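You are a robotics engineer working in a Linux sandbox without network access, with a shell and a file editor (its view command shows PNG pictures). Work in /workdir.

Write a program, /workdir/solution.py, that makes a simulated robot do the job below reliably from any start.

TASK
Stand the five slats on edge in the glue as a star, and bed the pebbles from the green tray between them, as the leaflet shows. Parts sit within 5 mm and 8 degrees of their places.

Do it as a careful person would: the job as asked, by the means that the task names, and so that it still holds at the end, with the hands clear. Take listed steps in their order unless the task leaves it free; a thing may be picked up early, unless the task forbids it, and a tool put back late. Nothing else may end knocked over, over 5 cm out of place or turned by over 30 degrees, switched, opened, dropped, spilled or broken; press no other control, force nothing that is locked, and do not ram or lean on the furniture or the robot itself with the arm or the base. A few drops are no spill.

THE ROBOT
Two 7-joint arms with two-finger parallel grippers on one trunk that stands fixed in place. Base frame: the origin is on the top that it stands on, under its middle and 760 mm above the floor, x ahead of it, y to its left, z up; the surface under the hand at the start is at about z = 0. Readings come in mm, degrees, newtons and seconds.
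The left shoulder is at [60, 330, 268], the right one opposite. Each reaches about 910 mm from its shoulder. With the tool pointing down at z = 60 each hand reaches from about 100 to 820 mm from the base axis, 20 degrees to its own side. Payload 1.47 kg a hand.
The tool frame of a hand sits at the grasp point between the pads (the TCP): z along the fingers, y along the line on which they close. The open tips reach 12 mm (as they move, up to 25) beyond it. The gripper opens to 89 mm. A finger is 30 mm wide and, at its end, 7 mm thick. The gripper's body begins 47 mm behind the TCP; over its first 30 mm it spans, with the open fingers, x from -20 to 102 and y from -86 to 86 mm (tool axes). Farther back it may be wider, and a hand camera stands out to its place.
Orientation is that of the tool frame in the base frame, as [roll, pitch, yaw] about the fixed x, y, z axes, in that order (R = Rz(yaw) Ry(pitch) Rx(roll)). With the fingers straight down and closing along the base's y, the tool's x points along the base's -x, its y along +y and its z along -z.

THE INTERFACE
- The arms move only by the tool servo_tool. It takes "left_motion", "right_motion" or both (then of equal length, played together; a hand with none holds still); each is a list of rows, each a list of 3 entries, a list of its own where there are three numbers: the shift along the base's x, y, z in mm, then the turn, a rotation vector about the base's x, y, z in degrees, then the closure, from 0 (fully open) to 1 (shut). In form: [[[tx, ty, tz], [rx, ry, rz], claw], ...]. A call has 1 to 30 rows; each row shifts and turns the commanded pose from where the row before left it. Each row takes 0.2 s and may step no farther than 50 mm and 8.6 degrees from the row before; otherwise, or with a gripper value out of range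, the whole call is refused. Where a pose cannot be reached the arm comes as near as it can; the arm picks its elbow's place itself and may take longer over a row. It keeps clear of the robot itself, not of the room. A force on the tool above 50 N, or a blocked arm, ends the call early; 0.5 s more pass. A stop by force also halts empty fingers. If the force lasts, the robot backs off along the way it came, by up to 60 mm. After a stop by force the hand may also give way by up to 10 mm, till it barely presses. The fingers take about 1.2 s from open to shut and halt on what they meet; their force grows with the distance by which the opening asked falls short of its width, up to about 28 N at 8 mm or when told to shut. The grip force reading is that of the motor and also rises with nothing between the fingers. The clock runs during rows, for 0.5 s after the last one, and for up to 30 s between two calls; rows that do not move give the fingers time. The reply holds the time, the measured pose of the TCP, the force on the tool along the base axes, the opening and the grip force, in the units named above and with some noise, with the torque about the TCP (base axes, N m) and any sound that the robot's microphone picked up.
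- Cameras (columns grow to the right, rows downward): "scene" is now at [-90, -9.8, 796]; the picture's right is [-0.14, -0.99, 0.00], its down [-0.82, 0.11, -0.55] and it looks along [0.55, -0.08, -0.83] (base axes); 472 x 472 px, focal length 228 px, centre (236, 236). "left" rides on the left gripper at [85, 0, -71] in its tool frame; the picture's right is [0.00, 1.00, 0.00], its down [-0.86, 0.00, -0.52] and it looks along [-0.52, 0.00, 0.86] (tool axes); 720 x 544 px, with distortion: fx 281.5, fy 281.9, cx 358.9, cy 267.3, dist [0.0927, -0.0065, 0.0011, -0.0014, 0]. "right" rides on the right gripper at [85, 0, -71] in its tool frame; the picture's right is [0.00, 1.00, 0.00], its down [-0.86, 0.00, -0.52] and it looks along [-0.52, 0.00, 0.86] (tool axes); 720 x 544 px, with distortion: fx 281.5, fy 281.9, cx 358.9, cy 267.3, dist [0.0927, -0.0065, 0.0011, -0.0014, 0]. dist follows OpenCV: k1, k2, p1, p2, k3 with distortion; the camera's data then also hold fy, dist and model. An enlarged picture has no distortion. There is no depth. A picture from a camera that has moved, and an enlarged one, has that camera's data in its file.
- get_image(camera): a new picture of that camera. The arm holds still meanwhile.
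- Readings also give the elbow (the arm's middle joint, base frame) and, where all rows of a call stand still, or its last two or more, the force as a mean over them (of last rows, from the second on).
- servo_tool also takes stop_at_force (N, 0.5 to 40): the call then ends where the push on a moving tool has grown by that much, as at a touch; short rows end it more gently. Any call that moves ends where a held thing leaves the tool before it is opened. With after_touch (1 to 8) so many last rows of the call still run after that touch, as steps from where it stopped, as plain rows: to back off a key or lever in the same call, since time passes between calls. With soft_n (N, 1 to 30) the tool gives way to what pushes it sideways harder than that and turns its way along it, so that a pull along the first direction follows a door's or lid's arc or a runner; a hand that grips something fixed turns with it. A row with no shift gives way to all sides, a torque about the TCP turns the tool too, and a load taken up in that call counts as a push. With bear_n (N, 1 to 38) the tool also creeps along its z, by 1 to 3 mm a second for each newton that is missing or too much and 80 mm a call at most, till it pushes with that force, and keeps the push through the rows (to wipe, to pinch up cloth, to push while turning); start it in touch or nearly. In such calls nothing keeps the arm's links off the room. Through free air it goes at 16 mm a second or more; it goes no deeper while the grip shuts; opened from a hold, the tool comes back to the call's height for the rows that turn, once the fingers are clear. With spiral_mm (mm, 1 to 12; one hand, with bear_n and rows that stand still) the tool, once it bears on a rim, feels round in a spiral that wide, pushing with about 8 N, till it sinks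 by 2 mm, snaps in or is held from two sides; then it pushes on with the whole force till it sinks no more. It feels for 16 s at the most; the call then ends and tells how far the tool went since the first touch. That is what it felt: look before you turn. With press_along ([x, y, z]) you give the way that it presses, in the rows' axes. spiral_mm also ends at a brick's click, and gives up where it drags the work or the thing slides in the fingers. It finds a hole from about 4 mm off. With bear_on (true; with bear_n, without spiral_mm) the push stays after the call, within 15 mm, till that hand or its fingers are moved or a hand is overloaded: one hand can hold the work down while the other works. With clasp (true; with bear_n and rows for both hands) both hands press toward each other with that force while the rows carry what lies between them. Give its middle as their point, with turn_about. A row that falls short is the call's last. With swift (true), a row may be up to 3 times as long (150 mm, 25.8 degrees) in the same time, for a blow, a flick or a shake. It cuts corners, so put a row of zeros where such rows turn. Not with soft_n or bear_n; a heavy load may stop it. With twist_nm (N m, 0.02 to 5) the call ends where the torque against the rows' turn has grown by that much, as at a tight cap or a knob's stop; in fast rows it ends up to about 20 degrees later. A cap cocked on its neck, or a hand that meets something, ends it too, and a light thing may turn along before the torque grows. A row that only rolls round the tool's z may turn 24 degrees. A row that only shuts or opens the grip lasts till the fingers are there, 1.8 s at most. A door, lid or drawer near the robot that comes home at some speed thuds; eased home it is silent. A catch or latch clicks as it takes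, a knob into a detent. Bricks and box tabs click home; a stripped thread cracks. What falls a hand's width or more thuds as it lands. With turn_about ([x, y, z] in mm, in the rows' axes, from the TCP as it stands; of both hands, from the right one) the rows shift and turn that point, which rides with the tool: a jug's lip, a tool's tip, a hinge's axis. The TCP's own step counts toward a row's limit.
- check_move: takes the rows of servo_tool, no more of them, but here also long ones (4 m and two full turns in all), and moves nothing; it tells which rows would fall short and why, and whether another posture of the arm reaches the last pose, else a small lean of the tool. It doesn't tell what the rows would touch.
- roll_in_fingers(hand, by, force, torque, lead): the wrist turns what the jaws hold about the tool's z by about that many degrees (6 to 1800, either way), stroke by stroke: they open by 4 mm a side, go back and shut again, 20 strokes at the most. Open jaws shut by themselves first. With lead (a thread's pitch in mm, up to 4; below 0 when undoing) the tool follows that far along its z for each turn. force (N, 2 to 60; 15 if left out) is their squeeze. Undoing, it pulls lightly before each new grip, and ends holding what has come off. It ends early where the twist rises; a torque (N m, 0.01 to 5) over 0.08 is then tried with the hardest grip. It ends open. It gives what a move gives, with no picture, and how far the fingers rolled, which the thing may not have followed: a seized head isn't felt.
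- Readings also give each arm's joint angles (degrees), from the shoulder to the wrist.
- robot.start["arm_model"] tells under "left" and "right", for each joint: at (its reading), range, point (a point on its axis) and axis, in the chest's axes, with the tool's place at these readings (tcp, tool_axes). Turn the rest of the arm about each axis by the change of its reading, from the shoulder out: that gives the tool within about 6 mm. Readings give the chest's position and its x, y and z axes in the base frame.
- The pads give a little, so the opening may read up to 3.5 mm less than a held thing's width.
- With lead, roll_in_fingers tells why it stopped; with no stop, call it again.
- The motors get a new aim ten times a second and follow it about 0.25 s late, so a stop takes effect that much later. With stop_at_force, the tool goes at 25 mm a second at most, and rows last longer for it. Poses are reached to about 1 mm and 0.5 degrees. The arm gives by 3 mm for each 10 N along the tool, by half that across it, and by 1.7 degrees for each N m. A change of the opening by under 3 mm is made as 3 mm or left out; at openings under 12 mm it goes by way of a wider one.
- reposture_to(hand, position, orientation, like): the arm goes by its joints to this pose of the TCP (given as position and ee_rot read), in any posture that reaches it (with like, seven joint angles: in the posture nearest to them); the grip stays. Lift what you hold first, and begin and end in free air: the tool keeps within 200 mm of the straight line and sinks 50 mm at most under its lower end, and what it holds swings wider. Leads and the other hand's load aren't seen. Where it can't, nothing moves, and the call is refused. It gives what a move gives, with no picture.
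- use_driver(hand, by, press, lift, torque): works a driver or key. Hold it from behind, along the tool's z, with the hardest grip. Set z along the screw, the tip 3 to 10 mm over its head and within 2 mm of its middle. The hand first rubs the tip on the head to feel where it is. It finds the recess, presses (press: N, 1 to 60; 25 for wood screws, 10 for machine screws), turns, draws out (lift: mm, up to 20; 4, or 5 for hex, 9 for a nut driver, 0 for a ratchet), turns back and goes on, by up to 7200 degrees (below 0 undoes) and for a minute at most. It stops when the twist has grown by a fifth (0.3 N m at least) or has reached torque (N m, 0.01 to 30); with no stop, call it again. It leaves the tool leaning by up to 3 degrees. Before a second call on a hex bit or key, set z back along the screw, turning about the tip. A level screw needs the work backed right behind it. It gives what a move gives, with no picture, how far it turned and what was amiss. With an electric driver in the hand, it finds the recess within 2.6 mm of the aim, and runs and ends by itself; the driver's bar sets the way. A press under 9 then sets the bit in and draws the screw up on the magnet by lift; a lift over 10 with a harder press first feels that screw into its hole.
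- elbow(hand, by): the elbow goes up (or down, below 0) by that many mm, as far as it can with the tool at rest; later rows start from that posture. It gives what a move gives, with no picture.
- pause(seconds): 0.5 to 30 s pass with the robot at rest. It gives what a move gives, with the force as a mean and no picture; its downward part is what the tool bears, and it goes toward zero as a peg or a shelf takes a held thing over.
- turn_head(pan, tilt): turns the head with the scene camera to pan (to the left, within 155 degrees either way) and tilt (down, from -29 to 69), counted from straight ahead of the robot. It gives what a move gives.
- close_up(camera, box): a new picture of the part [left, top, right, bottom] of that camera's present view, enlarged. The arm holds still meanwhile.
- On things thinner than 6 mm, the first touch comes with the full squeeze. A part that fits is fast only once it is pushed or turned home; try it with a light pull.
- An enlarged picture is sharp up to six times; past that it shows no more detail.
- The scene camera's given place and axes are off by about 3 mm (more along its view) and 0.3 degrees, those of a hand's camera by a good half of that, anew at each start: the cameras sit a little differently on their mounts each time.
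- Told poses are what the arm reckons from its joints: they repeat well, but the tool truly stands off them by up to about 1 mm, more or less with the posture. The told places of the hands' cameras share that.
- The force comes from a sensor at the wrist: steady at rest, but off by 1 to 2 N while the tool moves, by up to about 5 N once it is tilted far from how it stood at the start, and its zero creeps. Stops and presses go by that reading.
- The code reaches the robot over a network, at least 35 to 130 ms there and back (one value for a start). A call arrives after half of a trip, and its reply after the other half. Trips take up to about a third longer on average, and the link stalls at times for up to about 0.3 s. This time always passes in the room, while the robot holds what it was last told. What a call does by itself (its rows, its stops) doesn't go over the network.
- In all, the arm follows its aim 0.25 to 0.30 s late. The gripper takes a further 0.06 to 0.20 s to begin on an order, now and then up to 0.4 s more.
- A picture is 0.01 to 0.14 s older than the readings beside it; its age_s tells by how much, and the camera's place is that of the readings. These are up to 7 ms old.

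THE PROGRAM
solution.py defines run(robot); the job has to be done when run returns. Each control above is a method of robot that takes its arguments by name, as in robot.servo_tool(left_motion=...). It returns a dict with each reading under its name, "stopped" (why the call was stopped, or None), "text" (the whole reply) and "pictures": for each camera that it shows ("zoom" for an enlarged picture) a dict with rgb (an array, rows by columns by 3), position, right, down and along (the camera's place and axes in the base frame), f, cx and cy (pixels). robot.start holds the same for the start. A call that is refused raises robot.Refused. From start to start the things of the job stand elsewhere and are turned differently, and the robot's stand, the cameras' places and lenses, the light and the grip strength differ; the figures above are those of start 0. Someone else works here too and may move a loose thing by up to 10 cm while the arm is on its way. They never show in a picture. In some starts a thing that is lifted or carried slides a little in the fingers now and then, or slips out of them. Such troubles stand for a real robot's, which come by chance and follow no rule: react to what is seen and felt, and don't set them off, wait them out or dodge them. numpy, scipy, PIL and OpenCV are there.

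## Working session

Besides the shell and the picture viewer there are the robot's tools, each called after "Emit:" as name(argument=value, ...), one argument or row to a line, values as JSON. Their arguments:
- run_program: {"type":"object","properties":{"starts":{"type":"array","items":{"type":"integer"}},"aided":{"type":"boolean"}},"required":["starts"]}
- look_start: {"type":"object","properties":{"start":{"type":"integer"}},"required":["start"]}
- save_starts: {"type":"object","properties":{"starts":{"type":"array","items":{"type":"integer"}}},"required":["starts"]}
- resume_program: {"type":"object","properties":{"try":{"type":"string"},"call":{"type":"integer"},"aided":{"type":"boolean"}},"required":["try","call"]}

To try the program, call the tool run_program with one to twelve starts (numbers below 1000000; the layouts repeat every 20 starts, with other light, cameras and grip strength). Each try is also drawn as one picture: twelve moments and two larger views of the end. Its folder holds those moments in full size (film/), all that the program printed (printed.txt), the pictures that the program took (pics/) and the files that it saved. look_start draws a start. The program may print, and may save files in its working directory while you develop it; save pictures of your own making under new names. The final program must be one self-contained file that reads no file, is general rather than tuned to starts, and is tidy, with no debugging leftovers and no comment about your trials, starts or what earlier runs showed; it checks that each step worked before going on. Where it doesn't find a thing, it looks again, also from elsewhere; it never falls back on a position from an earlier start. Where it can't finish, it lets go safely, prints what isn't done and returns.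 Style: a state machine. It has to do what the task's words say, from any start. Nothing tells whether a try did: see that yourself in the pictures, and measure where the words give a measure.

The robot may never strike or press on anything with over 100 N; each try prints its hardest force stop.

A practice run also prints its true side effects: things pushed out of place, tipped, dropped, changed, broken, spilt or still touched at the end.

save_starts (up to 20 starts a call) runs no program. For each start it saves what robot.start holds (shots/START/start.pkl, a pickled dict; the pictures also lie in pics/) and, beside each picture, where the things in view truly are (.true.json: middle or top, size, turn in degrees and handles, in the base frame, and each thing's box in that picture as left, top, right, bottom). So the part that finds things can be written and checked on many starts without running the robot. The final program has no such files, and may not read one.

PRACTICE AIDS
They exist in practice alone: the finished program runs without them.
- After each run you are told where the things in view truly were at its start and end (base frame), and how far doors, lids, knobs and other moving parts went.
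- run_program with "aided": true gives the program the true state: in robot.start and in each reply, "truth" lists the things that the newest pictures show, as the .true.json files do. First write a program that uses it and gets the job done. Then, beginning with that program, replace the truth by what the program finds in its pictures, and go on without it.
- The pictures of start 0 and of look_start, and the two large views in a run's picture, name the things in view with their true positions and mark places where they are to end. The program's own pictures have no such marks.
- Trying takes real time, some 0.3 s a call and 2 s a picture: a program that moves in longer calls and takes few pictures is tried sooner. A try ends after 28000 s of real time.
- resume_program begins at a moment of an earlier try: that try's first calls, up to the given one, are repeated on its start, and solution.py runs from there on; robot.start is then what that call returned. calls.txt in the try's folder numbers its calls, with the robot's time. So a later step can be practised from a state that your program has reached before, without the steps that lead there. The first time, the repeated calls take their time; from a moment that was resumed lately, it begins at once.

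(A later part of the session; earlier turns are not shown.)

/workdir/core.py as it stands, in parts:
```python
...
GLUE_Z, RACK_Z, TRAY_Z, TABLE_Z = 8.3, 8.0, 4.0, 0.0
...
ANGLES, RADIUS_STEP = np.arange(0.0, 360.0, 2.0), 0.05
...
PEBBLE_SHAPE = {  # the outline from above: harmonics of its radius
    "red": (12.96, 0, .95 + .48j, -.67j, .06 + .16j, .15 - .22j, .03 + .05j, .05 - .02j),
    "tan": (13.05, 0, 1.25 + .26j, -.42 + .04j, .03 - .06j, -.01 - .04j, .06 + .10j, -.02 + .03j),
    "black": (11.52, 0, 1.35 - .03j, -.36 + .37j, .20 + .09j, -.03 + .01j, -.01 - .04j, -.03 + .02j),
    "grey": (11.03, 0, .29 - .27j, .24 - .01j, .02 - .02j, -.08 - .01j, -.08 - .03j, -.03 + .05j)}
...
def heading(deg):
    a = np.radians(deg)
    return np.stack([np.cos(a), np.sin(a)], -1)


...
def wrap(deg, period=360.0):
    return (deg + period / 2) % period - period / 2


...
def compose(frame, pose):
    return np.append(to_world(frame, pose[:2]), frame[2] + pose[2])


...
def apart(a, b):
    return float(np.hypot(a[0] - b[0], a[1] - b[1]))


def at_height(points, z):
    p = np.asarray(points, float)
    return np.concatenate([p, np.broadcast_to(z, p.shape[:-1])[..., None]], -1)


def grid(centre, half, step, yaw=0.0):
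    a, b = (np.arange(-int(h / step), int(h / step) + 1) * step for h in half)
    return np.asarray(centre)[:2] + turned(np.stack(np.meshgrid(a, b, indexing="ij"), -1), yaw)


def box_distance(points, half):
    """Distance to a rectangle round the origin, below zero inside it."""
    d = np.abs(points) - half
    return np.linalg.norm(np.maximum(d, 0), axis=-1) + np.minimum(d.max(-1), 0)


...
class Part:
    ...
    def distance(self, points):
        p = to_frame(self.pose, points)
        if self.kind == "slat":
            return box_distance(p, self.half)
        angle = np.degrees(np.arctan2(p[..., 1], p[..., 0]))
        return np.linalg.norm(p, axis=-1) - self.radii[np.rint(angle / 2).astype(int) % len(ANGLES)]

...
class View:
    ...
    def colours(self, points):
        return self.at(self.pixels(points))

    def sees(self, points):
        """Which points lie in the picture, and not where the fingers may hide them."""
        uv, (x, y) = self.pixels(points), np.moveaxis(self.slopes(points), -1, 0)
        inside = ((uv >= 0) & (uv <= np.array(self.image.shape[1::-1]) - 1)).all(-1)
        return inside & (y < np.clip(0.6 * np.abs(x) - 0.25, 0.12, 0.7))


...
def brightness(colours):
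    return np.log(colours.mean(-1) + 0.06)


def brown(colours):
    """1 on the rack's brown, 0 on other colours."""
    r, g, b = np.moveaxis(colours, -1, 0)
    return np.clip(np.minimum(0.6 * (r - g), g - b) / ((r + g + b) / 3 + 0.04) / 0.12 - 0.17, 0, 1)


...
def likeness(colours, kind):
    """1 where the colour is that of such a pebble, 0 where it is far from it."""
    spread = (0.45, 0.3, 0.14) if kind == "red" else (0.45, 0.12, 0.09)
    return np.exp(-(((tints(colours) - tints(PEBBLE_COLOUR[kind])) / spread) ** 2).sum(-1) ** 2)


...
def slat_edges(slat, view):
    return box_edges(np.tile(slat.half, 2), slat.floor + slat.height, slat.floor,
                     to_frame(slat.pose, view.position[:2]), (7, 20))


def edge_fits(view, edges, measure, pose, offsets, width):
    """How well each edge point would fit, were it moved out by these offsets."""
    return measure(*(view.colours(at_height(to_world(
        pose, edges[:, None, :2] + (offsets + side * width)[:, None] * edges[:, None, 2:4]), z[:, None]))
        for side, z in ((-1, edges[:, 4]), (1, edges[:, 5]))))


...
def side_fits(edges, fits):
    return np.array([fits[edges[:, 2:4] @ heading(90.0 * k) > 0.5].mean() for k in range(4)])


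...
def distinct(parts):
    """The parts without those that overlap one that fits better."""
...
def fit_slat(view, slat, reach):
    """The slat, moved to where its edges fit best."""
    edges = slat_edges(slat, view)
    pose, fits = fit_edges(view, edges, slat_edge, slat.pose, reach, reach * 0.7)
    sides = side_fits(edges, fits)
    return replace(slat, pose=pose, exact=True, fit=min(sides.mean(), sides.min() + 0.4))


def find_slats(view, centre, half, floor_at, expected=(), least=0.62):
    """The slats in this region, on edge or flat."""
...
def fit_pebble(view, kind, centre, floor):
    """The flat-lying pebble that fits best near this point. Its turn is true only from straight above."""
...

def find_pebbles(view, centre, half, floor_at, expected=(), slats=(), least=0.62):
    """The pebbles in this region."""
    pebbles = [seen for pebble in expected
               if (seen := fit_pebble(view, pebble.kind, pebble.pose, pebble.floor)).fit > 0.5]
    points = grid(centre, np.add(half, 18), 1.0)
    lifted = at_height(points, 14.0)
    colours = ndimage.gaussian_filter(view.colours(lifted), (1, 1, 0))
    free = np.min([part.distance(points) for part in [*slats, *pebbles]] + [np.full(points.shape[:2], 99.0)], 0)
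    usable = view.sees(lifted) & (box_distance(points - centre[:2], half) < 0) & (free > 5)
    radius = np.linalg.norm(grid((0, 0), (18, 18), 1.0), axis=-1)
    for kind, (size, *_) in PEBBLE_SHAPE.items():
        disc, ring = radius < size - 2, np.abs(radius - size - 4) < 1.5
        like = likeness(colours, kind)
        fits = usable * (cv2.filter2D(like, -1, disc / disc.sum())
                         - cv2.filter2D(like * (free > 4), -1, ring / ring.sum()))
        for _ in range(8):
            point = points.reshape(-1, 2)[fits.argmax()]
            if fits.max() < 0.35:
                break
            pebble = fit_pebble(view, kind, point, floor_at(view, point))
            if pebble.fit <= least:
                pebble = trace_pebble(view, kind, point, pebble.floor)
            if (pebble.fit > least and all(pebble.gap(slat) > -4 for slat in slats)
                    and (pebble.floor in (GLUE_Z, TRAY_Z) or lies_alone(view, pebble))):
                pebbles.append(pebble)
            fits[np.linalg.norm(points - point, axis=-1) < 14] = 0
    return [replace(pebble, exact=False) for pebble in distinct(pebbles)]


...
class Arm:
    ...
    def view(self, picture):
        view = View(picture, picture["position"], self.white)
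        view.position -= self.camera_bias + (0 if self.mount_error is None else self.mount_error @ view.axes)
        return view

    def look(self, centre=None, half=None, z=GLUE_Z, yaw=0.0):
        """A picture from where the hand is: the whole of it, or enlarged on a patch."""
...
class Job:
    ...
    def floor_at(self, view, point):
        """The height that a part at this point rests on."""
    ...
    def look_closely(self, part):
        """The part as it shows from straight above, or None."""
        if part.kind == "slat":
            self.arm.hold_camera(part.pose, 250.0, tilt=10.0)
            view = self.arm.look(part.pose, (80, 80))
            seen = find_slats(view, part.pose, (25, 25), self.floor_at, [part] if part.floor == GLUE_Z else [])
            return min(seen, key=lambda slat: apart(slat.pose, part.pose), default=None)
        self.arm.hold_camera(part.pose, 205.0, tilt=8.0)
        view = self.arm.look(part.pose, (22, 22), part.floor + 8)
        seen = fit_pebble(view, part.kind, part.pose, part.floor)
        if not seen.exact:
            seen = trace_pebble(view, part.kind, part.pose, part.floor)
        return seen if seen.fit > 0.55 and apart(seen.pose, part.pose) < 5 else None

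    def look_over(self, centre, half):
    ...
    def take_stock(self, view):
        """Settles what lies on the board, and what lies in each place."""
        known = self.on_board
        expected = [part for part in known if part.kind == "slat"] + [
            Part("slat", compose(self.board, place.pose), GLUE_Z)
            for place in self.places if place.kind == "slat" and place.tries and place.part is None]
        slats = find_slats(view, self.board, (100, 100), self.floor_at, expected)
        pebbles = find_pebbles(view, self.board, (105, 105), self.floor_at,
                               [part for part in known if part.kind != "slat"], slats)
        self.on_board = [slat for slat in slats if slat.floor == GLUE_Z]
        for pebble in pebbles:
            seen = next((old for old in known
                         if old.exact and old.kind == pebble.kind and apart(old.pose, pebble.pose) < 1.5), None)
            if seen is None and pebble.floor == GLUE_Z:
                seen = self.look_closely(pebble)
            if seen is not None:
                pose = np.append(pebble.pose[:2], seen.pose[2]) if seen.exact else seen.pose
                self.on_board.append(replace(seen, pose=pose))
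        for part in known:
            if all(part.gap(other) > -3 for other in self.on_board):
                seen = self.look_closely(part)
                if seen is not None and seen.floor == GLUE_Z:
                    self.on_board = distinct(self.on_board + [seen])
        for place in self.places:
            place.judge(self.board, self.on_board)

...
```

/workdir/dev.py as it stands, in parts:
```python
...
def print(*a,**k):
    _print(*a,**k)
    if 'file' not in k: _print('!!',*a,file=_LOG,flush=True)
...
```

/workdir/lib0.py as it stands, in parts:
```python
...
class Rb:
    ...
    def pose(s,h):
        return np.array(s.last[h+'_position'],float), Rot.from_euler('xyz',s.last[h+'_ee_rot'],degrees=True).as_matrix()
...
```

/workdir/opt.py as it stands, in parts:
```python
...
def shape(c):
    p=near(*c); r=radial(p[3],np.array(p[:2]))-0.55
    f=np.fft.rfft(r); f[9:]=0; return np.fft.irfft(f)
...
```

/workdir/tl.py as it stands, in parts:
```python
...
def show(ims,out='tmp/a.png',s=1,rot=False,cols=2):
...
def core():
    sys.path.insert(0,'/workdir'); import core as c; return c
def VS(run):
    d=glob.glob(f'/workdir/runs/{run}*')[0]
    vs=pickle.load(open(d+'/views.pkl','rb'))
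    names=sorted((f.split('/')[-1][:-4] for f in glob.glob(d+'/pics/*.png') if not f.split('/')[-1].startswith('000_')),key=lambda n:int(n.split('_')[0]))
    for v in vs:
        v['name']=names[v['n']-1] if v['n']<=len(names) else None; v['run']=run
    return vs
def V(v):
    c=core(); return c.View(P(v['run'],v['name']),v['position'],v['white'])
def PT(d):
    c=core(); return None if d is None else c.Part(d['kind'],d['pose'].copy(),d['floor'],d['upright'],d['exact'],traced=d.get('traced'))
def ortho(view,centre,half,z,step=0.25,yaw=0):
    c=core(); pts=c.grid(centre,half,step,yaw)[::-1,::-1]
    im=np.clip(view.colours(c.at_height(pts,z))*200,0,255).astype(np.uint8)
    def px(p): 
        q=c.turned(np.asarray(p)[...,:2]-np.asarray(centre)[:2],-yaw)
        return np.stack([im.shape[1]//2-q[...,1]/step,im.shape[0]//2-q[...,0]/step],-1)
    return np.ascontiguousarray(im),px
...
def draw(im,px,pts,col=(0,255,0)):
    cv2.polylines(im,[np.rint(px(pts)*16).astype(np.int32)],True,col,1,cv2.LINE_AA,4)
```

View /workdir/tmp/a.png

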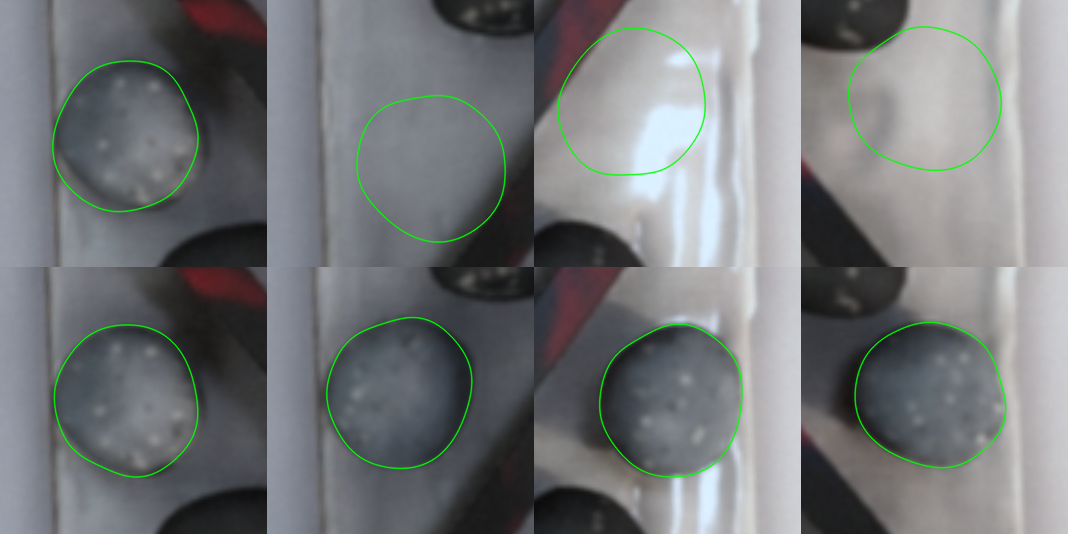

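```bash
cd /workdir && cat > t_stat.py <<'EOF'
import re,glob,numpy as np,collections
D=collections.defaultdict(list)
for f in sorted(glob.glob('runs/01[789]*/log.txt')+glob.glob('runs/02*/log.txt')):
    L=open(f).read().split('\n')
    for i,l in enumerate(L):
        m=re.match(r'\s+pebble (\w+) \(\[(.*?)\], (\w+), (\w+), ([\d.]+)\)(?: \[truth d \[(.*?)\] z ([\d.]+) dyaw (\S+) tilt (\S+)\])?',l)
        if not m: continue
        nxt=next((x for x in L[i+1:] if re.match(r'\d+ t',x)),'')
        if ' pick ' in nxt: continue
        k,_,up,ex,fit,d,z,dy,tilt=m.groups()
        near=d and np.hypot(*eval(d))<3
        cat=('flat' if float(tilt)<6 else 'flip' if float(tilt)>170 else 'side') if near else 'unk'
        D[(k,'rev' if 'review' in nxt else 'find',cat,ex)].append(float(fit))
for k in sorted(D): v=np.array(D[k]); print(k,len(v),np.percentile(v,[0,5,50,100]).round(2))
EOF
python t_stat.py
```

```text
('black', 'find', 'flat', 'True') 127 [0.85 0.86 0.89 0.94]
('black', 'find', 'flip', 'True') 13 [0.78 0.83 0.89 0.97]
('black', 'find', 'side', 'False') 6 [0.11 0.11 0.36 0.84]
('black', 'find', 'unk', 'True') 48 [0.85 0.86 0.89 0.92]
('black', 'rev', 'flat', 'True') 114 [0.9  0.91 0.95 0.99]
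('black', 'rev', 'flip', 'True') 8 [0.89 0.9  0.93 0.95]
('black', 'rev', 'unk', 'False') 3 [0.   0.   0.   0.21]
('black', 'rev', 'unk', 'True') 64 [0.92 0.92 0.95 0.97]
('grey', 'find', 'flat', 'True') 33 [0.77 0.78 0.81 0.83]
('grey', 'find', 'side', 'False') 1 [0.15 0.15 0.15 0.15]
('grey', 'find', 'unk', 'False') 3 [0.29 0.34 0.82 0.83]
('grey', 'find', 'unk', 'True') 62 [0.74 0.76 0.81 0.86]
('grey', 'rev', 'flat', 'False') 1 [0.43 0.43 0.43 0.43]
('grey', 'rev', 'flat', 'True') 74 [0.42 0.46 0.82 0.9 ]
('grey', 'rev', 'unk', 'False') 33 [0.   0.07 0.15 0.88]
('grey', 'rev', 'unk', 'True') 133 [0.42 0.47 0.8  0.91]
('red', 'find', 'flat', 'True') 55 [0.99 1.   1.   1.  ]
('red', 'find', 'flip', 'False') 2 [1. 1. 1. 1.]
('red', 'find', 'flip', 'True') 12 [1. 1. 1. 1.]
('red', 'find', 'side', 'False') 1 [0.08 0.08 0.08 0.08]
('red', 'find', 'unk', 'False') 1 [0.08 0.08 0.08 0.08]
('red', 'find', 'unk', 'True') 24 [0.99 0.99 1.   1.  ]
('red', 'rev', 'flat', 'True') 57 [0.98 0.99 0.99 1.  ]
('red', 'rev', 'flip', 'False') 5 [0.99 0.99 0.99 0.99]
('red', 'rev', 'flip', 'True') 4 [0.99 0.99 0.99 0.99]
('red', 'rev', 'unk', 'True') 32 [0.98 0.99 0.99 1.  ]
('tan', 'find', 'flat', 'True') 99 [0.89 0.9  0.93 0.96]
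('tan', 'find', 'flip', 'False') 49 [0.92 0.92 0.94 0.95]
('tan', 'find', 'side', 'False') 15 [0.09 0.12 0.2  0.78]
('tan', 'find', 'unk', 'False') 6 [0.08 0.08 0.09 0.12]
('tan', 'find', 'unk', 'True') 40 [0.88 0.89 0.93 0.95]
('tan', 'rev', 'flat', 'True') 124 [0.69 0.72 0.8  0.86]
('tan', 'rev', 'unk', 'True') 64 [0.72 0.73 0.79 0.83]
```

```bash
cd /workdir && grep -E "pebble grey .*True, 0\.[3-6][0-9]?\)" runs/*/log.txt | cut -d: -f1 | uniq -c; cat > t_miss.py <<'EOF'
from tl import *
c=core()
import os,collections
last={}
fr=c.follow_rim
def spy(*a):
    r=fr(*a); last['m']=np.median(r[1]); last['m80']=np.percentile(r[1],80); last['t']=r[0]; return r
c.follow_rim=spy
D=collections.defaultdict(list)
for d in sorted(glob.glob('runs/02[234]*')):
    run=d[5:]
    if not os.path.exists(d+'/views.pkl'): continue
    seen=set()
    for v in VS(run):
        if v['state'] in('find','review') and 195<v['position'][2]<215 and v['name']:
            T=[t for t in v['truth'] or [] if 'oval' in t['name'] and c.apart(t['centre'],v['position'])<5]
            if not T: continue
            t=T[0]
            key=(tuple(np.round(np.array(t['centre'])/3)),t.get('tilt'))
            if key in seen or t.get('tilt',0)<2: continue
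            seen.add(key)
            vv=V(v); j=c.Job.__new__(c.Job); j.board=v['ctx']['board']; j.tray=v['ctx']['tray']; fl=j.floor_at(vv,v['position'])
            best=None
            col=np.median(vv.colours(c.at_height(c.grid(t['centre'],(5,5),1),fl+8)),(0,1))
            k=max(c.PEBBLE_COLOUR,key=lambda k:c.likeness(col,k))
            p=c.fit_pebble(vv,k,v['position'][:2],fl)
            D[k].append((t['tilt'],fl,bool(p.upright),round(float(p.fit),2),round(last['m'],3),round(last['m80'],3),round(last['t'][3],2)))
for k in D:
    print(k)
    for r in sorted(D[k]): print('  ',*r,end=' |')
    print()
EOF
python t_miss.py
```

```text
      1 runs/019_start3/log.txt
      2 runs/020_start12/log.txt
      2 runs/020_start15/log.txt
      1 runs/020_start16/log.txt
      1 runs/020_start17/log.txt
      1 runs/020_start18/log.txt
      1 runs/020_start20/log.txt
      2 runs/022_start29/log.txt
      2 runs/022_start31/log.txt
      1 runs/022_start33/log.txt
      3 runs/022_start39/log.txt
      1 runs/023_start47/log.txt
      1 runs/024_start45/log.txt
     30 runs/024_start50/log.txt
      1 runs/024_start53/log.txt
black
   64 4.0 False 0.72 0.124 0.275 -0.0 |   92 0.0 False 0.23 0.128 0.351 -0.1 |   94 4.0 False 0.12 0.147 0.289 0.07 |   128 4.0 False 0.49 0.118 0.243 -0.07 |   130 0.0 False 0.84 0.191 0.329 0.08 |   177 0.0 False 0.97 0.038 0.131 0.12 |   177 0.0 False 0.97 0.041 0.126 0.13 |   177 4.0 False 0.88 0.038 0.129 0.15 |   177 4.0 False 0.89 0.036 0.069 0.16 |   177 4.0 False 0.89 0.037 0.078 0.16 |   177 4.0 False 0.89 0.044 0.084 0.15 |   177 4.0 False 0.9 0.04 0.095 0.15 |   177 4.0 False 0.9 0.04 0.109 0.16 |   177 4.0 False 0.92 0.047 0.125 0.15 |   177 8.3 False 0.92 0.043 0.117 0.17 |   177 8.3 False 0.93 0.042 0.072 0.17 |   177 8.3 False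 0.94 0.04 0.088 0.16 |
red
   89 4.0 True 0.08 0.128 0.282 0.18 |   89 4.0 True 0.08 0.162 0.458 0.17 |   176 4.0 False 1.0 0.047 0.123 0.15 |   176 4.0 False 1.0 0.047 0.126 0.17 |   176 4.0 False 1.0 0.049 0.128 0.19 |   176 4.0 False 1.0 0.049 0.13 0.12 |   176 4.0 False 1.0 0.05 0.124 0.15 |   176 4.0 False 1.0 0.052 0.129 0.08 |   176 4.0 False 1.0 0.054 0.132 0.11 |   176 4.0 False 1.0 0.061 0.13 0.14 |   176 8.3 False 0.99 0.046 0.126 0.14 |   176 8.3 False 0.99 0.053 0.137 0.13 |   176 8.3 False 0.99 0.058 0.138 0.11 |   176 8.3 False 0.99 0.059 0.143 0.11 |   176 8.3 False 0.99 0.061 0.136 0.12 |
tan
   2 0.0 True 0.93 0.049 0.085 -0.04 |   36 4.0 True 0.24 0.085 0.219 -0.08 |   89 4.0 False 0.07 0.169 0.332 -0.08 |   89 4.0 False 0.09 0.148 0.252 -0.09 |   89 4.0 False 0.09 0.155 0.36 -0.09 |   89 4.0 False 0.17 0.165 0.303 -0.08 |   116 4.0 True 0.16 0.128 0.261 -0.06 |   116 4.0 True 0.19 0.126 0.253 -0.07 |   125 4.0 True 0.21 0.137 0.277 -0.01 |   142 4.0 True 0.77 0.106 0.387 -0.18 |   146 0.0 False 0.48 0.087 0.268 0.23 |   146 4.0 False 0.4 0.082 0.149 0.15 |   177 4.0 False 0.94 0.076 0.21 0.2 |   177 4.0 False 0.94 0.083 0.216 0.19 |   177 4.0 False 0.94 0.088 0.201 0.2 |   177 4.0 False 0.94 0.092 0.194 0.18 |   177 4.0 False 0.94 0.095 0.207 0.17 |   177 4.0 False 0.94 0.095 0.208 0.18 |   177 4.0 False 0.94 0.096 0.206 0.17 |   177 4.0 False 0.94 0.098 0.205 0.17 |   177 4.0 False 0.94 0.098 0.206 0.18 |   177 4.0 False 0.94 0.101 0.208 0.17 |   177 4.0 False 0.94 0.102 0.21 0.18 |   177 4.0 False 0.95 0.088 0.212 0.19 |   177 4.0 False 0.95 0.1 0.201 0.19 |   177 4.0 True 0.92 0.108 0.181 0.14 |   177 4.0 True 0.93 0.119 0.199 0.11 |
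grey
   108 0.0 True 0.17 0.144 0.283 -0.01 |
```

```bash
cd /workdir && cat > t_cand.py <<'EOF'
from tl import *
from scipy import ndimage
import os,time
c=core()
def scores(view,centre,half,slats):
    points=c.grid(centre,np.add(half,18),1.0); lifted=c.at_height(points,14.0)
    colours=ndimage.gaussian_filter(view.colours(lifted),(1,1,0))
    free=np.min([p.distance(points) for p in slats]+[np.full(points.shape[:2],99.0)],0)
    usable=view.sees(lifted)&(c.box_distance(points-centre[:2],half)<0)&(free>5)
    radius=np.linalg.norm(c.grid((0,0),(18,18),1.0),axis=-1)
    sh=c.brightness(colours)
    dark=ndimage.grey_closing(sh,footprint=radius<17)-sh
    out={}
    for kind,(size,*_) in c.PEBBLE_SHAPE.items():
        disc,ring=radius<size-2,np.abs(radius-size-4)<1.5
        like=c.likeness(colours,kind)
        inner=cv2.filter2D(like,-1,disc/disc.sum())
        old=usable*(inner-cv2.filter2D(like*(free>4),-1,ring/ring.sum()))
        gx,gy=np.gradient(sh)
        rims=[]
        for a in range(0,360,20):
            h=c.heading(a); g=np.tanh(np.abs(gx*h[0]+gy*h[1])/0.04)
            rims.append(np.max([np.roll(g,-np.rint(h*r).astype(int),(0,1)) for r in (size-1.5,size,size+1.5)],0))
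        out[kind]=(old,usable*inner*np.percentile(rims,25,axis=0))
    return points,out
R=[];F=[]
for d in sorted(glob.glob('runs/020*')+glob.glob('runs/02[234]*')):
    if not os.path.exists(d+'/views.pkl'): continue
    vs=VS(d[5:]); cand=[v for v in vs if v['state']=='review' and v['position'][2]>290 and v['name']]
    v=cand[-1]; parts=[PT(p) for p in v['ctx']['on_board']]; b=v['ctx']['board']
    if d.endswith('024_start50'): parts=[p for p in parts if p.kind!='grey']+[c.Part('grey',np.array([*q,0.]),8.3) for q in ((402.6,21),(312.8,17.9),(406.6,-101.3),(316.5,-103.1))]
    if sum(p.kind=='grey' for p in parts)<4: continue
    slats=[p for p in parts if p.kind=='slat']
    pts,out=scores(V(v),b,(105,105),slats)
    row=[]
    for p in parts:
        if p.kind=='grey':
            m=np.linalg.norm(pts-p.pose[:2],axis=-1)<4; row.append([o[m].max() for o in out['grey']])
    # empty ground: the view before the first grey
    v=[v for v in cand if not any(p['kind']=='grey' for p in v['ctx']['on_board'])][-1]; ps=[PT(p) for p in v['ctx']['on_board']]
    pts,out=scores(V(v),v['ctx']['board'],(105,105),ps)
    print(d[5:],'old',np.round(np.array(row)[:,0],2),'new',np.round(np.array(row)[:,1],2),'false',[round(float(o.max()),2) for o in out['grey']])
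EOF
python t_cand.py
```

```text
020_start12 old [0.87 0.81 0.88 0.86] new [0.94 0.88 0.94 0.88] false [0.27, 0.23]
020_start14 old [0.79 0.76 0.79 0.73] new [0.9  0.97 0.96 0.89] false [0.44, 0.41]
020_start15 old [0.81 0.76 0.78 0.8 ] new [0.9  0.82 0.84 0.86] false [0.26, 0.25]
020_start16 old [0.84 0.92 0.91 0.87] new [0.86 0.93 0.91 0.86] false [0.17, 0.12]
020_start17 old [0.85 0.78 0.81 0.84] new [0.95 0.9  0.88 0.95] false [0.35, 0.33]
020_start18 old [0.74 0.83 0.74 0.73] new [0.97 0.95 0.88 0.88] false [0.52, 0.41]
020_start20 old [0.82 0.84 0.78 0.81] new [0.96 0.95 0.9  0.91] false [0.32, 0.29]
020_start21 old [0.63 0.76 0.78 0.76] new [0.98 0.94 0.98 0.93] false [0.64, 0.58]
022_start24 old [0.89 0.92 0.88 0.81] new [0.99 0.97 0.97 0.99] false [0.25, 0.24]
022_start31 old [0.84 0.71 0.76 0.77] new [0.96 0.97 0.89 0.89] false [0.46, 0.43]
022_start33 old [0.84 0.77 0.87 0.83] new [0.98 0.93 0.93 0.98] false [0.37, 0.34]
022_start36 old [0.87 0.81 0.8  0.87] new [0.93 0.95 0.84 0.88] false [0.25, 0.24]
022_start39 old [0.91 0.83 0.9  0.87] new [0.97 0.88 0.96 0.89] false [0.34, 0.29]
023_start24 old [0.78 0.81 0.85 0.74] new [0.96 0.9  0.96 0.9 ] false [0.39, 0.39]
023_start29 old [0.8  0.83 0.77 0.84] new [0.89 0.93 0.87 0.91] false [0.29, 0.28]
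023_start36 old [0.83 0.74 0.76 0.86] new [0.93 0.81 0.86 0.91] false [0.31, 0.23]
023_start42 old [0.71 0.8  0.75 0.66] new [0.75 0.86 0.91 0.78] false [0.46, 0.43]
023_start47 old [0.79 0.84 0.88 0.88] new [0.94 0.95 0.94 0.95] false [0.3, 0.28]
024_start45 old [0.63 0.79 0.83 0.77] new [0.98 0.96 0.98 0.96] false [0.63, 0.49]
024_start50 old [0.34 0.29 0.71 0.79] new [0.88 0.92 0.79 0.85] false [0.81, 0.87]
024_start53 old [0.77 0.76 0.84 0.81] new [0.89 0.8  0.93 0.82] false [0.28, 0.24]
```

```bash
cd /workdir && python - <<'EOF'
s=open('core.py').read()
def rep(a,b):
    global s
    assert s.count(a)==1,(s.count(a),a)
    s=s.replace(a,b)
rep('''def find_pebbles(view, centre, half, floor_at, expected=(), slats=(), least=0.62):
    """The pebbles in this region."""
    pebbles = [seen for pebble in expected
               if (seen := fit_pebble(view, pebble.kind, pebble.pose, pebble.floor)).fit > 0.5]
''','''def ringed(colours):
    """How well an edge runs round each cell of a 1 mm grid, a pebble's radius away, from 0 to 1."""
    slopes, rims = np.stack(np.gradient(brightness(colours)), -1), []
    for way in heading(ANGLES[::10]):
        sharpness = np.tanh(np.abs(slopes @ way) / 0.04)
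        rims.append(np.max([np.roll(sharpness, -np.rint(way * r).astype(int), (0, 1)) for r in (9.5, 11, 12.5)], 0))
    return np.percentile(rims, 25, axis=0)


def find_pebbles(view, centre, half, floor_at, expected=(), slats=(), least=0.55):
    """The pebbles in this region."""
    pebbles = [seen for pebble in expected
               if (seen := fit_pebble(view, pebble.kind, pebble.pose, pebble.floor)).fit > 0.4]
''')
rep('''    radius = np.linalg.norm(grid((0, 0), (18, 18), 1.0), axis=-1)
    for kind''','''    radius, rims = np.linalg.norm(grid((0, 0), (18, 18), 1.0), axis=-1), ringed(colours)
    for kind''')
rep('''        fits = usable * (cv2.filter2D(like, -1, disc / disc.sum())
                         - cv2.filter2D(like * (free > 4), -1, ring / ring.sum()))
''','''        within, without = (cv2.filter2D(shown, -1, patch / patch.sum())
                           for shown, patch in ((like, disc), (like * (free > 4), ring)))
        fits = usable * (within - np.minimum(without, 1.25 - rims))
''')
open('core.py','w').write(s)
EOF
cat > t_cand.py <<'EOF'
from tl import *
import os,time
c=core()
for d in sorted(glob.glob('runs/020*')+glob.glob('runs/02[234]*')):
    if not os.path.exists(d+'/views.pkl'): continue
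    vs=VS(d[5:]); cand=[v for v in vs if v['state']=='review' and v['position'][2]>290 and v['name']]
    out=[]
    for k in (len(cand)//3,len(cand)*2//3,len(cand)-2):
        v=cand[k]; parts=[PT(p) for p in cand[k+1]['ctx']['on_board']]+[PT(p) for p in v['ctx']['on_board']]; b=v['ctx']['board']
        j=c.Job.__new__(c.Job); j.board=b; j.tray=v['ctx']['tray']
        t=time.time(); f=c.find_pebbles(V(v),b,(105,105),j.floor_at,slats=c.distinct([p for p in parts if p.kind=='slat'])); t=time.time()-t
        extra=[(p.kind,p.pose[:2].round().tolist(),round(float(p.fit),2)) for p in f if all(c.apart(p.pose,q.pose)>3 or p.kind!=q.kind for q in parts)]
        miss=[(p.kind,p.pose[:2].round().tolist()) for p in map(PT,v['ctx']['on_board']) if p.kind!='slat' and all(c.apart(p.pose,q.pose)>3 for q in f)]
        out.append(f"{len(f)} {t:.1f}s {extra or ''} {'MISS '+str(miss) if miss else ''}")
    print(d[5:],*out,sep='|')
EOF
timeout 570 python t_cand.py
```

```text
020_start12|2 0.8s  |8 1.3s  |14 2.3s  
020_start14|2 0.9s  |8 1.4s  |15 2.7s [('grey', [348.0, -22.0], 0.63)] 
020_start15|3 0.8s  |9 1.3s  |14 2.1s  
020_start16|2 0.7s  |8 1.4s  |14 2.2s  
020_start17|2 1.1s  |9 1.9s  |14 2.2s  
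020_start18|2 0.9s  |8 1.9s  |14 2.5s  
020_start20|2 0.5s  |8 1.4s  |14 2.2s  
020_start21|2 1.6s  |8 2.5s  |14 3.0s  
022_start24|1 0.9s  |9 1.2s [('black', [387.0, -130.0], 0.95)] |14 1.8s  
022_start29|0 0.7s  |11 1.9s  |11 1.6s  
022_start31|1 0.8s  |10 2.5s [('grey', [346.0, 28.0], 0.61)] |15 2.8s [('grey', [347.0, 29.0], 0.68)] 
022_start33|0 0.7s  |5 1.0s  |14 2.5s  
022_start36|0 0.7s  |4 0.9s  |14 1.9s  
022_start39|2 0.9s  |5 1.0s  |14 2.3s  
023_start24|0 0.5s  |5 1.0s [('tan', [415.0, -153.0], 0.97)] |15 2.6s [('tan', [416.0, -153.0], 0.97), ('grey', [345.0, -20.0], 0.61)] 
023_start29|1 0.5s  |11 1.6s  |14 1.8s  
023_start36|5 0.8s  |5 0.8s  |14 1.7s  
023_start42|0 0.9s  |7 1.5s  |14 2.5s  
023_start45|2 1.5s [('red', [425.0, -155.0], 0.55)] |9 2.4s [('red', [423.0, -149.0], 0.7)] |9 2.5s [('red', [423.0, -149.0], 0.74)] 
023_start47|5 0.8s  |10 1.3s [('black', [431.0, -175.0], 0.93)] |14 2.0s  
024_start24|4 1.1s  |4 1.0s  |4 1.0s  
024_start45|2 1.7s  |9 2.7s [('grey', [372.0, -67.0], 0.67)] |15 2.8s [('grey', [345.0, -23.0], 0.6)] 
024_start50|5 2.5s  |13 3.3s [('grey', [437.0, -125.0], 0.77), ('grey', [406.0, -105.0], 0.72)] |14 3.1s [('grey', [406.0, -101.0], 0.73), ('grey', [316.0, -103.0], 0.69), ('grey', [402.0, 22.0], 0.62)] 
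024_start53|2 0.7s  |9 1.4s  |13 2.1s  
024_start57|0 1.0s  |0 1.0s  |0 1.1s  
024_start62|1 0.7s [('black', [334.0, 44.0], 0.61)] |1 0.8s [('black', [337.0, 37.0], 0.87)] |1 0.7s [('black', [338.0, 38.0], 0.84)] 
```

```bash
cd /workdir && python - <<'EOF'
s=open('core.py').read()
def rep(a,b):
    global s
    assert s.count(a)==1,(s.count(a),a)
    s=s.replace(a,b)
rep('''        expected = [part for part in known if part.kind == "slat"] + [
            Part("slat", compose(self.board, place.pose), GLUE_Z)
            for place in self.places if place.kind == "slat" and place.tries and place.part is None]
        slats = find_slats(view, self.board, (100, 100), self.floor_at, expected)
        pebbles = find_pebbles(view, self.board, (105, 105), self.floor_at,
                               [part for part in known if part.kind != "slat"], slats)
''','''        expected = known + [Part(place.kind, compose(self.board, place.pose), GLUE_Z)
                            for place in self.places if place.tries and place.part is None]
        slats = find_slats(view, self.board, (100, 100), self.floor_at,
                           [part for part in expected if part.kind == "slat"])
        pebbles = find_pebbles(view, self.board, (105, 105), self.floor_at,
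                               [part for part in expected if part.kind != "slat"], slats)
''')
rep('''        return seen if seen.fit > 0.55 and apart(seen.pose, part.pose) < 5 else None
''','''        return seen if seen.fit > (0.2 if seen.exact else 0.5) and apart(seen.pose, part.pose) < 5 else None
''')
open('core.py','w').write(s)
EOF
cat > t_br.py <<'EOF'
from tl import *
c=core()
vs=VS('024_start53')
fs=c.fit_slat
for v in [v for v in vs if 184<v['call']<217 and v['name']][:5]:
    j=c.Job.__new__(c.Job); j.board=v['ctx']['board']; j.tray=None
    vv=V(v)
    f=c.find_slats(vv,np.array([370,64.]),(100,100),j.floor_at)
    print(v['name'],v['state'],v['position'].round(),[(p.pose.round().tolist(),p.floor,p.upright,round(float(p.fit),2)) for p in f])
    for fl in (0,8):
        p=c.fit_slat(vv,c.Part('slat',np.array([370,64,78.]),fl),4.0); e=c.slat_edges(p,vv)
        print('     ',fl,p.pose.round(1),'%.2f'%p.fit,c.side_fits(e,c.edge_fits(vv,e,c.slat_edge,p.pose,np.zeros(1),1.0)[:,0]).round(2))
EOF
python t_br.py
```

```text
220_zoom review [357. -44. 312.] [([304.0, -8.0, 144.0], 8.3, True, 0.78), ([409.0, -6.0, 40.0], 8.3, True, 0.73)]
      0 [371.   65.   79.5] 0.27 [0.13 0.46 0.2  0.29]
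      8 [370.1  57.8  79.7] 0.26 [0.11 0.45 0.21 0.27]
222_zoom find [351.  46. 296.] [([304.0, -8.0, 144.0], 8.3, True, 0.77), ([408.0, -6.0, 39.0], 8.3, True, 0.67), ([363.0, 66.0, 81.0], 0.0, True, 0.67)]
      0 [362.8  62.9  78.8] 0.49 [0.15 0.69 0.45 0.68]
      8 [362.9  63.9  79.4] 0.74 [0.89 0.78 0.49 0.78]
224_zoom find [363.  66. 252.] [([363.0, 65.0, 80.0], 0.0, True, 0.63)]
      0 [370.6  59.7  79.9] 0.26 [0.21 0.42 0.27 0.13]
      8 [363.5  63.6  78.4] 0.58 [0.7  0.61 0.53 0.51]
227_zoom find [308. -85. 296.] [([304.0, -8.0, 143.0], 8.3, True, 0.83), ([357.0, -46.0, 91.0], 8.3, True, 0.73), ([392.0, -20.0, 40.0], 8.3, True, 0.66)]
      0 [363.8  65.9  80.2] 0.48 [0.08 0.74 0.89 0.65]
      8 [362.7  63.   79.2] 0.48 [0.08 0.77 0.87 0.61]
229_zoom find [366. 194. 356.] [([362.0, 59.0, 81.0], 0.0, True, 0.71), ([279.0, 11.0, 144.0], 8.3, True, 0.63)]
      0 [362.3  58.4  80. ] 0.70 [0.94 0.66 0.59 0.63]
      8 [363.4  64.2  78.6] 0.58 [0.8  0.55 0.51 0.44]
```

```bash
cd /workdir && cat > t_rack.py <<'EOF'
from tl import *
from scipy import ndimage
import os
c=core()
def rack(view,centre,half):
    points=c.grid(centre,half,1.5)
    col=ndimage.gaussian_filter(view.colours(c.at_height(points,8.0)),(1,1,0))
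    m=ndimage.binary_opening(c.brown(col)>0.5,iterations=2)
    m=ndimage.binary_closing(m,iterations=10)
    labels,count=ndimage.label(m)
    patch=points[labels==1+np.argmax(np.bincount(labels.ravel())[1:])]
    middle,size,yaw=cv2.minAreaRect(patch.astype(np.float32))
    if size[0]>size[1]: size,yaw=size[::-1],yaw+90
    return np.round([*middle,c.wrap(yaw,180),*size],0).astype(int).tolist(),count
ims=[]
for d in sorted(glob.glob('runs/017*')+glob.glob('runs/020*')+glob.glob('runs/02[234]*')):
    if not os.path.exists(d+'/views.pkl'): continue
    vs=VS(d[5:]); look=vs[0]; r=[v for v in vs if v['state']=='find' and v['side']=='left' and v['position'][2]>340]
    if not r: continue
    look['white']=r[0]['white']
    b=r[0]['ctx']['board']
    print(d[5:],rack(V(look),(360,200),(220,300)),rack(V(r[0]),b[:2]+(10,240),(150,170)),rack(V(r[min(4,len(r)-1)]),b[:2]+(10,240),(150,170))[0])
    if len(ims)<3: ims.append(ortho(V(r[0]),b[:2]+(10,240),(170,190),8,0.8)[0])
show(ims,cols=3)
EOF
timeout 570 python t_rack.py
```

```text
017_start0 ([356, 198, -6, 129, 199], 1) ([357, 198, -6, 129, 198], 1) [357, 198, -6, 129, 198]
017_start1 ([369, 182, 9, 129, 199], 1) ([370, 184, 9, 129, 198], 1) [370, 184, 9, 129, 198]
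017_start10 ([369, 182, 9, 129, 199], 1) ([370, 184, 9, 129, 198], 1) [370, 184, 9, 129, 198]
017_start2 ([351, 182, 32, 130, 200], 2) ([351, 184, 32, 128, 197], 1) [351, 183, 32, 129, 198]
017_start3 ([371, 178, 26, 130, 200], 2) ([370, 180, 26, 129, 198], 1) [370, 180, 26, 130, 197]
017_start4 ([322, 183, 7, 127, 196], 3) ([323, 188, 7, 129, 199], 1) [323, 188, 7, 129, 199]
017_start6 ([330, 288, 8, 129, 199], 1) ([332, 288, 8, 129, 199], 1) [333, 288, 9, 130, 199]
017_start9 ([344, 132, 7, 127, 195], 3) ([345, 131, 7, 129, 198], 1) [345, 131, 7, 129, 198]
020_start12 ([362, 195, -14, 130, 200], 2) ([360, 194, -14, 129, 199], 1) [360, 194, -14, 129, 199]
020_start14 ([372, 180, 12, 128, 197], 1) ([372, 183, 12, 129, 197], 1) [372, 183, 12, 129, 198]
020_start15 ([380, 127, 6, 128, 197], 2) ([379, 129, 6, 129, 198], 1) [380, 129, 6, 129, 198]
020_start16 ([391, 174, -25, 128, 196], 1) ([389, 178, -25, 129, 198], 1) [389, 177, -25, 129, 198]
020_start17 ([351, 178, 14, 130, 199], 1) ([349, 181, 14, 129, 198], 1) [349, 180, 14, 129, 198]
020_start18 ([386, 182, -10, 130, 200], 2) ([386, 185, -10, 129, 198], 1) [386, 184, -10, 129, 198]
020_start20 ([356, 193, -7, 128, 197], 1) ([355, 198, -7, 130, 199], 1) [355, 198, -7, 130, 199]
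020_start21 ([374, 172, 0, 127, 196], 1) ([377, 175, 1, 129, 198], 1) [376, 174, 0, 129, 198]
022_start24 ([322, 188, 6, 129, 198], 1) ([323, 189, 7, 129, 198], 1) [323, 189, 7, 129, 199]
022_start29 ([346, 134, 7, 129, 199], 1) ([344, 132, 7, 129, 198], 1) [345, 131, 7, 129, 198]
022_start31 ([390, 218, -5, 128, 198], 1) ([392, 221, -5, 130, 198], 1) [392, 221, -5, 130, 198]
022_start33 ([390, 185, -26, 129, 199], 1) ([389, 188, -26, 129, 199], 1) [389, 188, -26, 130, 199]
022_start36 ([389, 176, -25, 131, 200], 5) ([389, 179, -25, 129, 198], 1) [389, 179, -25, 130, 198]
022_start39 ([366, 189, 18, 129, 198], 2) ([367, 192, 18, 129, 198], 1) [366, 192, 18, 129, 198]
023_start24 ([322, 188, 6, 129, 198], 1) ([323, 189, 7, 129, 198], 1) [332, 175, 9, 129, 198]
023_start29 ([346, 134, 7, 129, 199], 1) ([345, 132, 7, 129, 198], 1) [344, 133, 7, 129, 198]
023_start36 ([389, 175, -25, 131, 200], 6) ([389, 179, -25, 129, 198], 1) [390, 178, -25, 130, 198]
023_start42 ([349, 185, 32, 130, 199], 1) ([352, 184, 31, 129, 199], 1) [355, 173, 31, 129, 198]
023_start45 ([390, 173, -2, 129, 198], 3) ([387, 176, -2, 129, 197], 1) [387, 176, -1, 130, 197]
023_start47 ([368, 143, 17, 128, 197], 6) ([366, 144, 16, 129, 197], 1) [366, 145, 16, 129, 197]
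024_start24 ([322, 188, 7, 129, 197], 1) ([323, 188, 7, 129, 199], 1) [322, 187, 6, 129, 199]
024_start45 ([390, 173, -2, 129, 198], 4) ([387, 176, -2, 129, 197], 1) [387, 176, -2, 130, 197]
024_start50 ([371, 183, 9, 127, 197], 1) ([367, 191, 9, 129, 181], 1) [368, 184, 9, 129, 198]
024_start53 ([387, 189, -26, 129, 199], 3) ([388, 188, -25, 129, 198], 1) [387, 188, -25, 129, 198]
024_start57 ([351, 181, 13, 130, 200], 1) ([349, 180, 14, 129, 198], 1) [350, 181, 14, 129, 198]
024_start62 ([349, 186, 32, 131, 201], 2) ([350, 184, 32, 129, 198], 1) [350, 183, 32, 129, 198]
```

View /workdir/tmp/a.png

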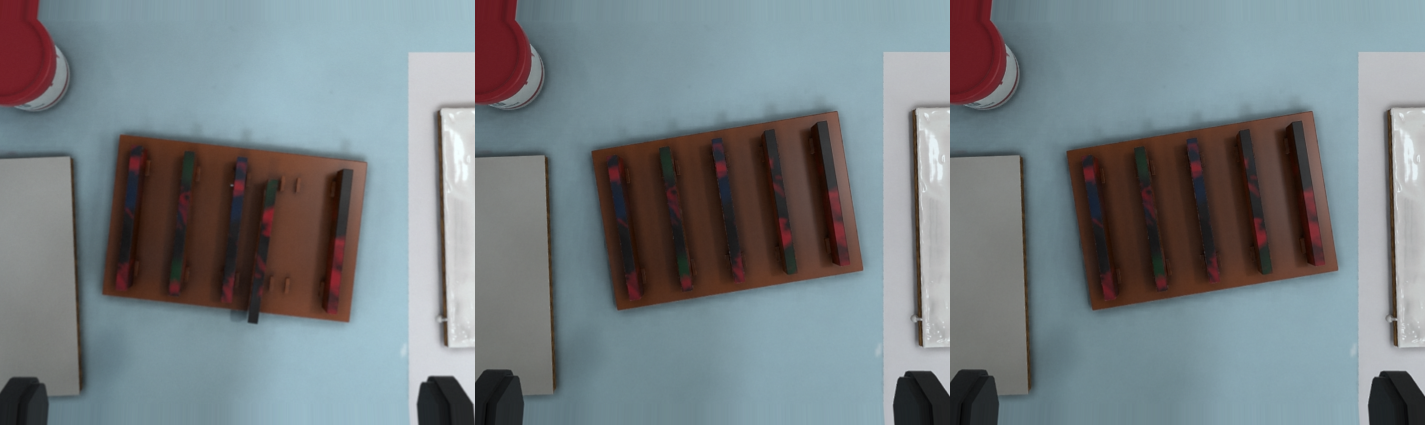

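```bash
cd /workdir && cat > t_v.py <<'EOF'
from tl import *
c=core()
ims=[]
for run in ('024_start50','020_start15'):
    v=VS(run)[0]; vv=V(v)
    im,px=ortho(vv,(440,-60),(330,440),0,1.3)
    b=VS(run)[5]['ctx']['board']
    draw(im,px,np.array([(585,400),(585,-500)]),(255,0,0)); draw(im,px,b[:2]+(160,45)+c.heading(c.ANGLES)*12)
    ims.append(im)
show(ims,cols=2)
EOF
python t_v.py; python - <<'EOF'
import json,glob,numpy as np
for s in (0,7,15):
    t=json.load(open(glob.glob(f'/workdir/shots/{s}/pics/*scene*.true.json')[0]))
    t=t['things'] if isinstance(t,dict) else t
    print(s,[(x['name'],x.get('centre') or x.get('top'),x.get('size')) for x in t if 'pebble' not in x['name'] and 'slat' not in x['name']])
EOF
```

```text
0 []
7 []
15 []
```

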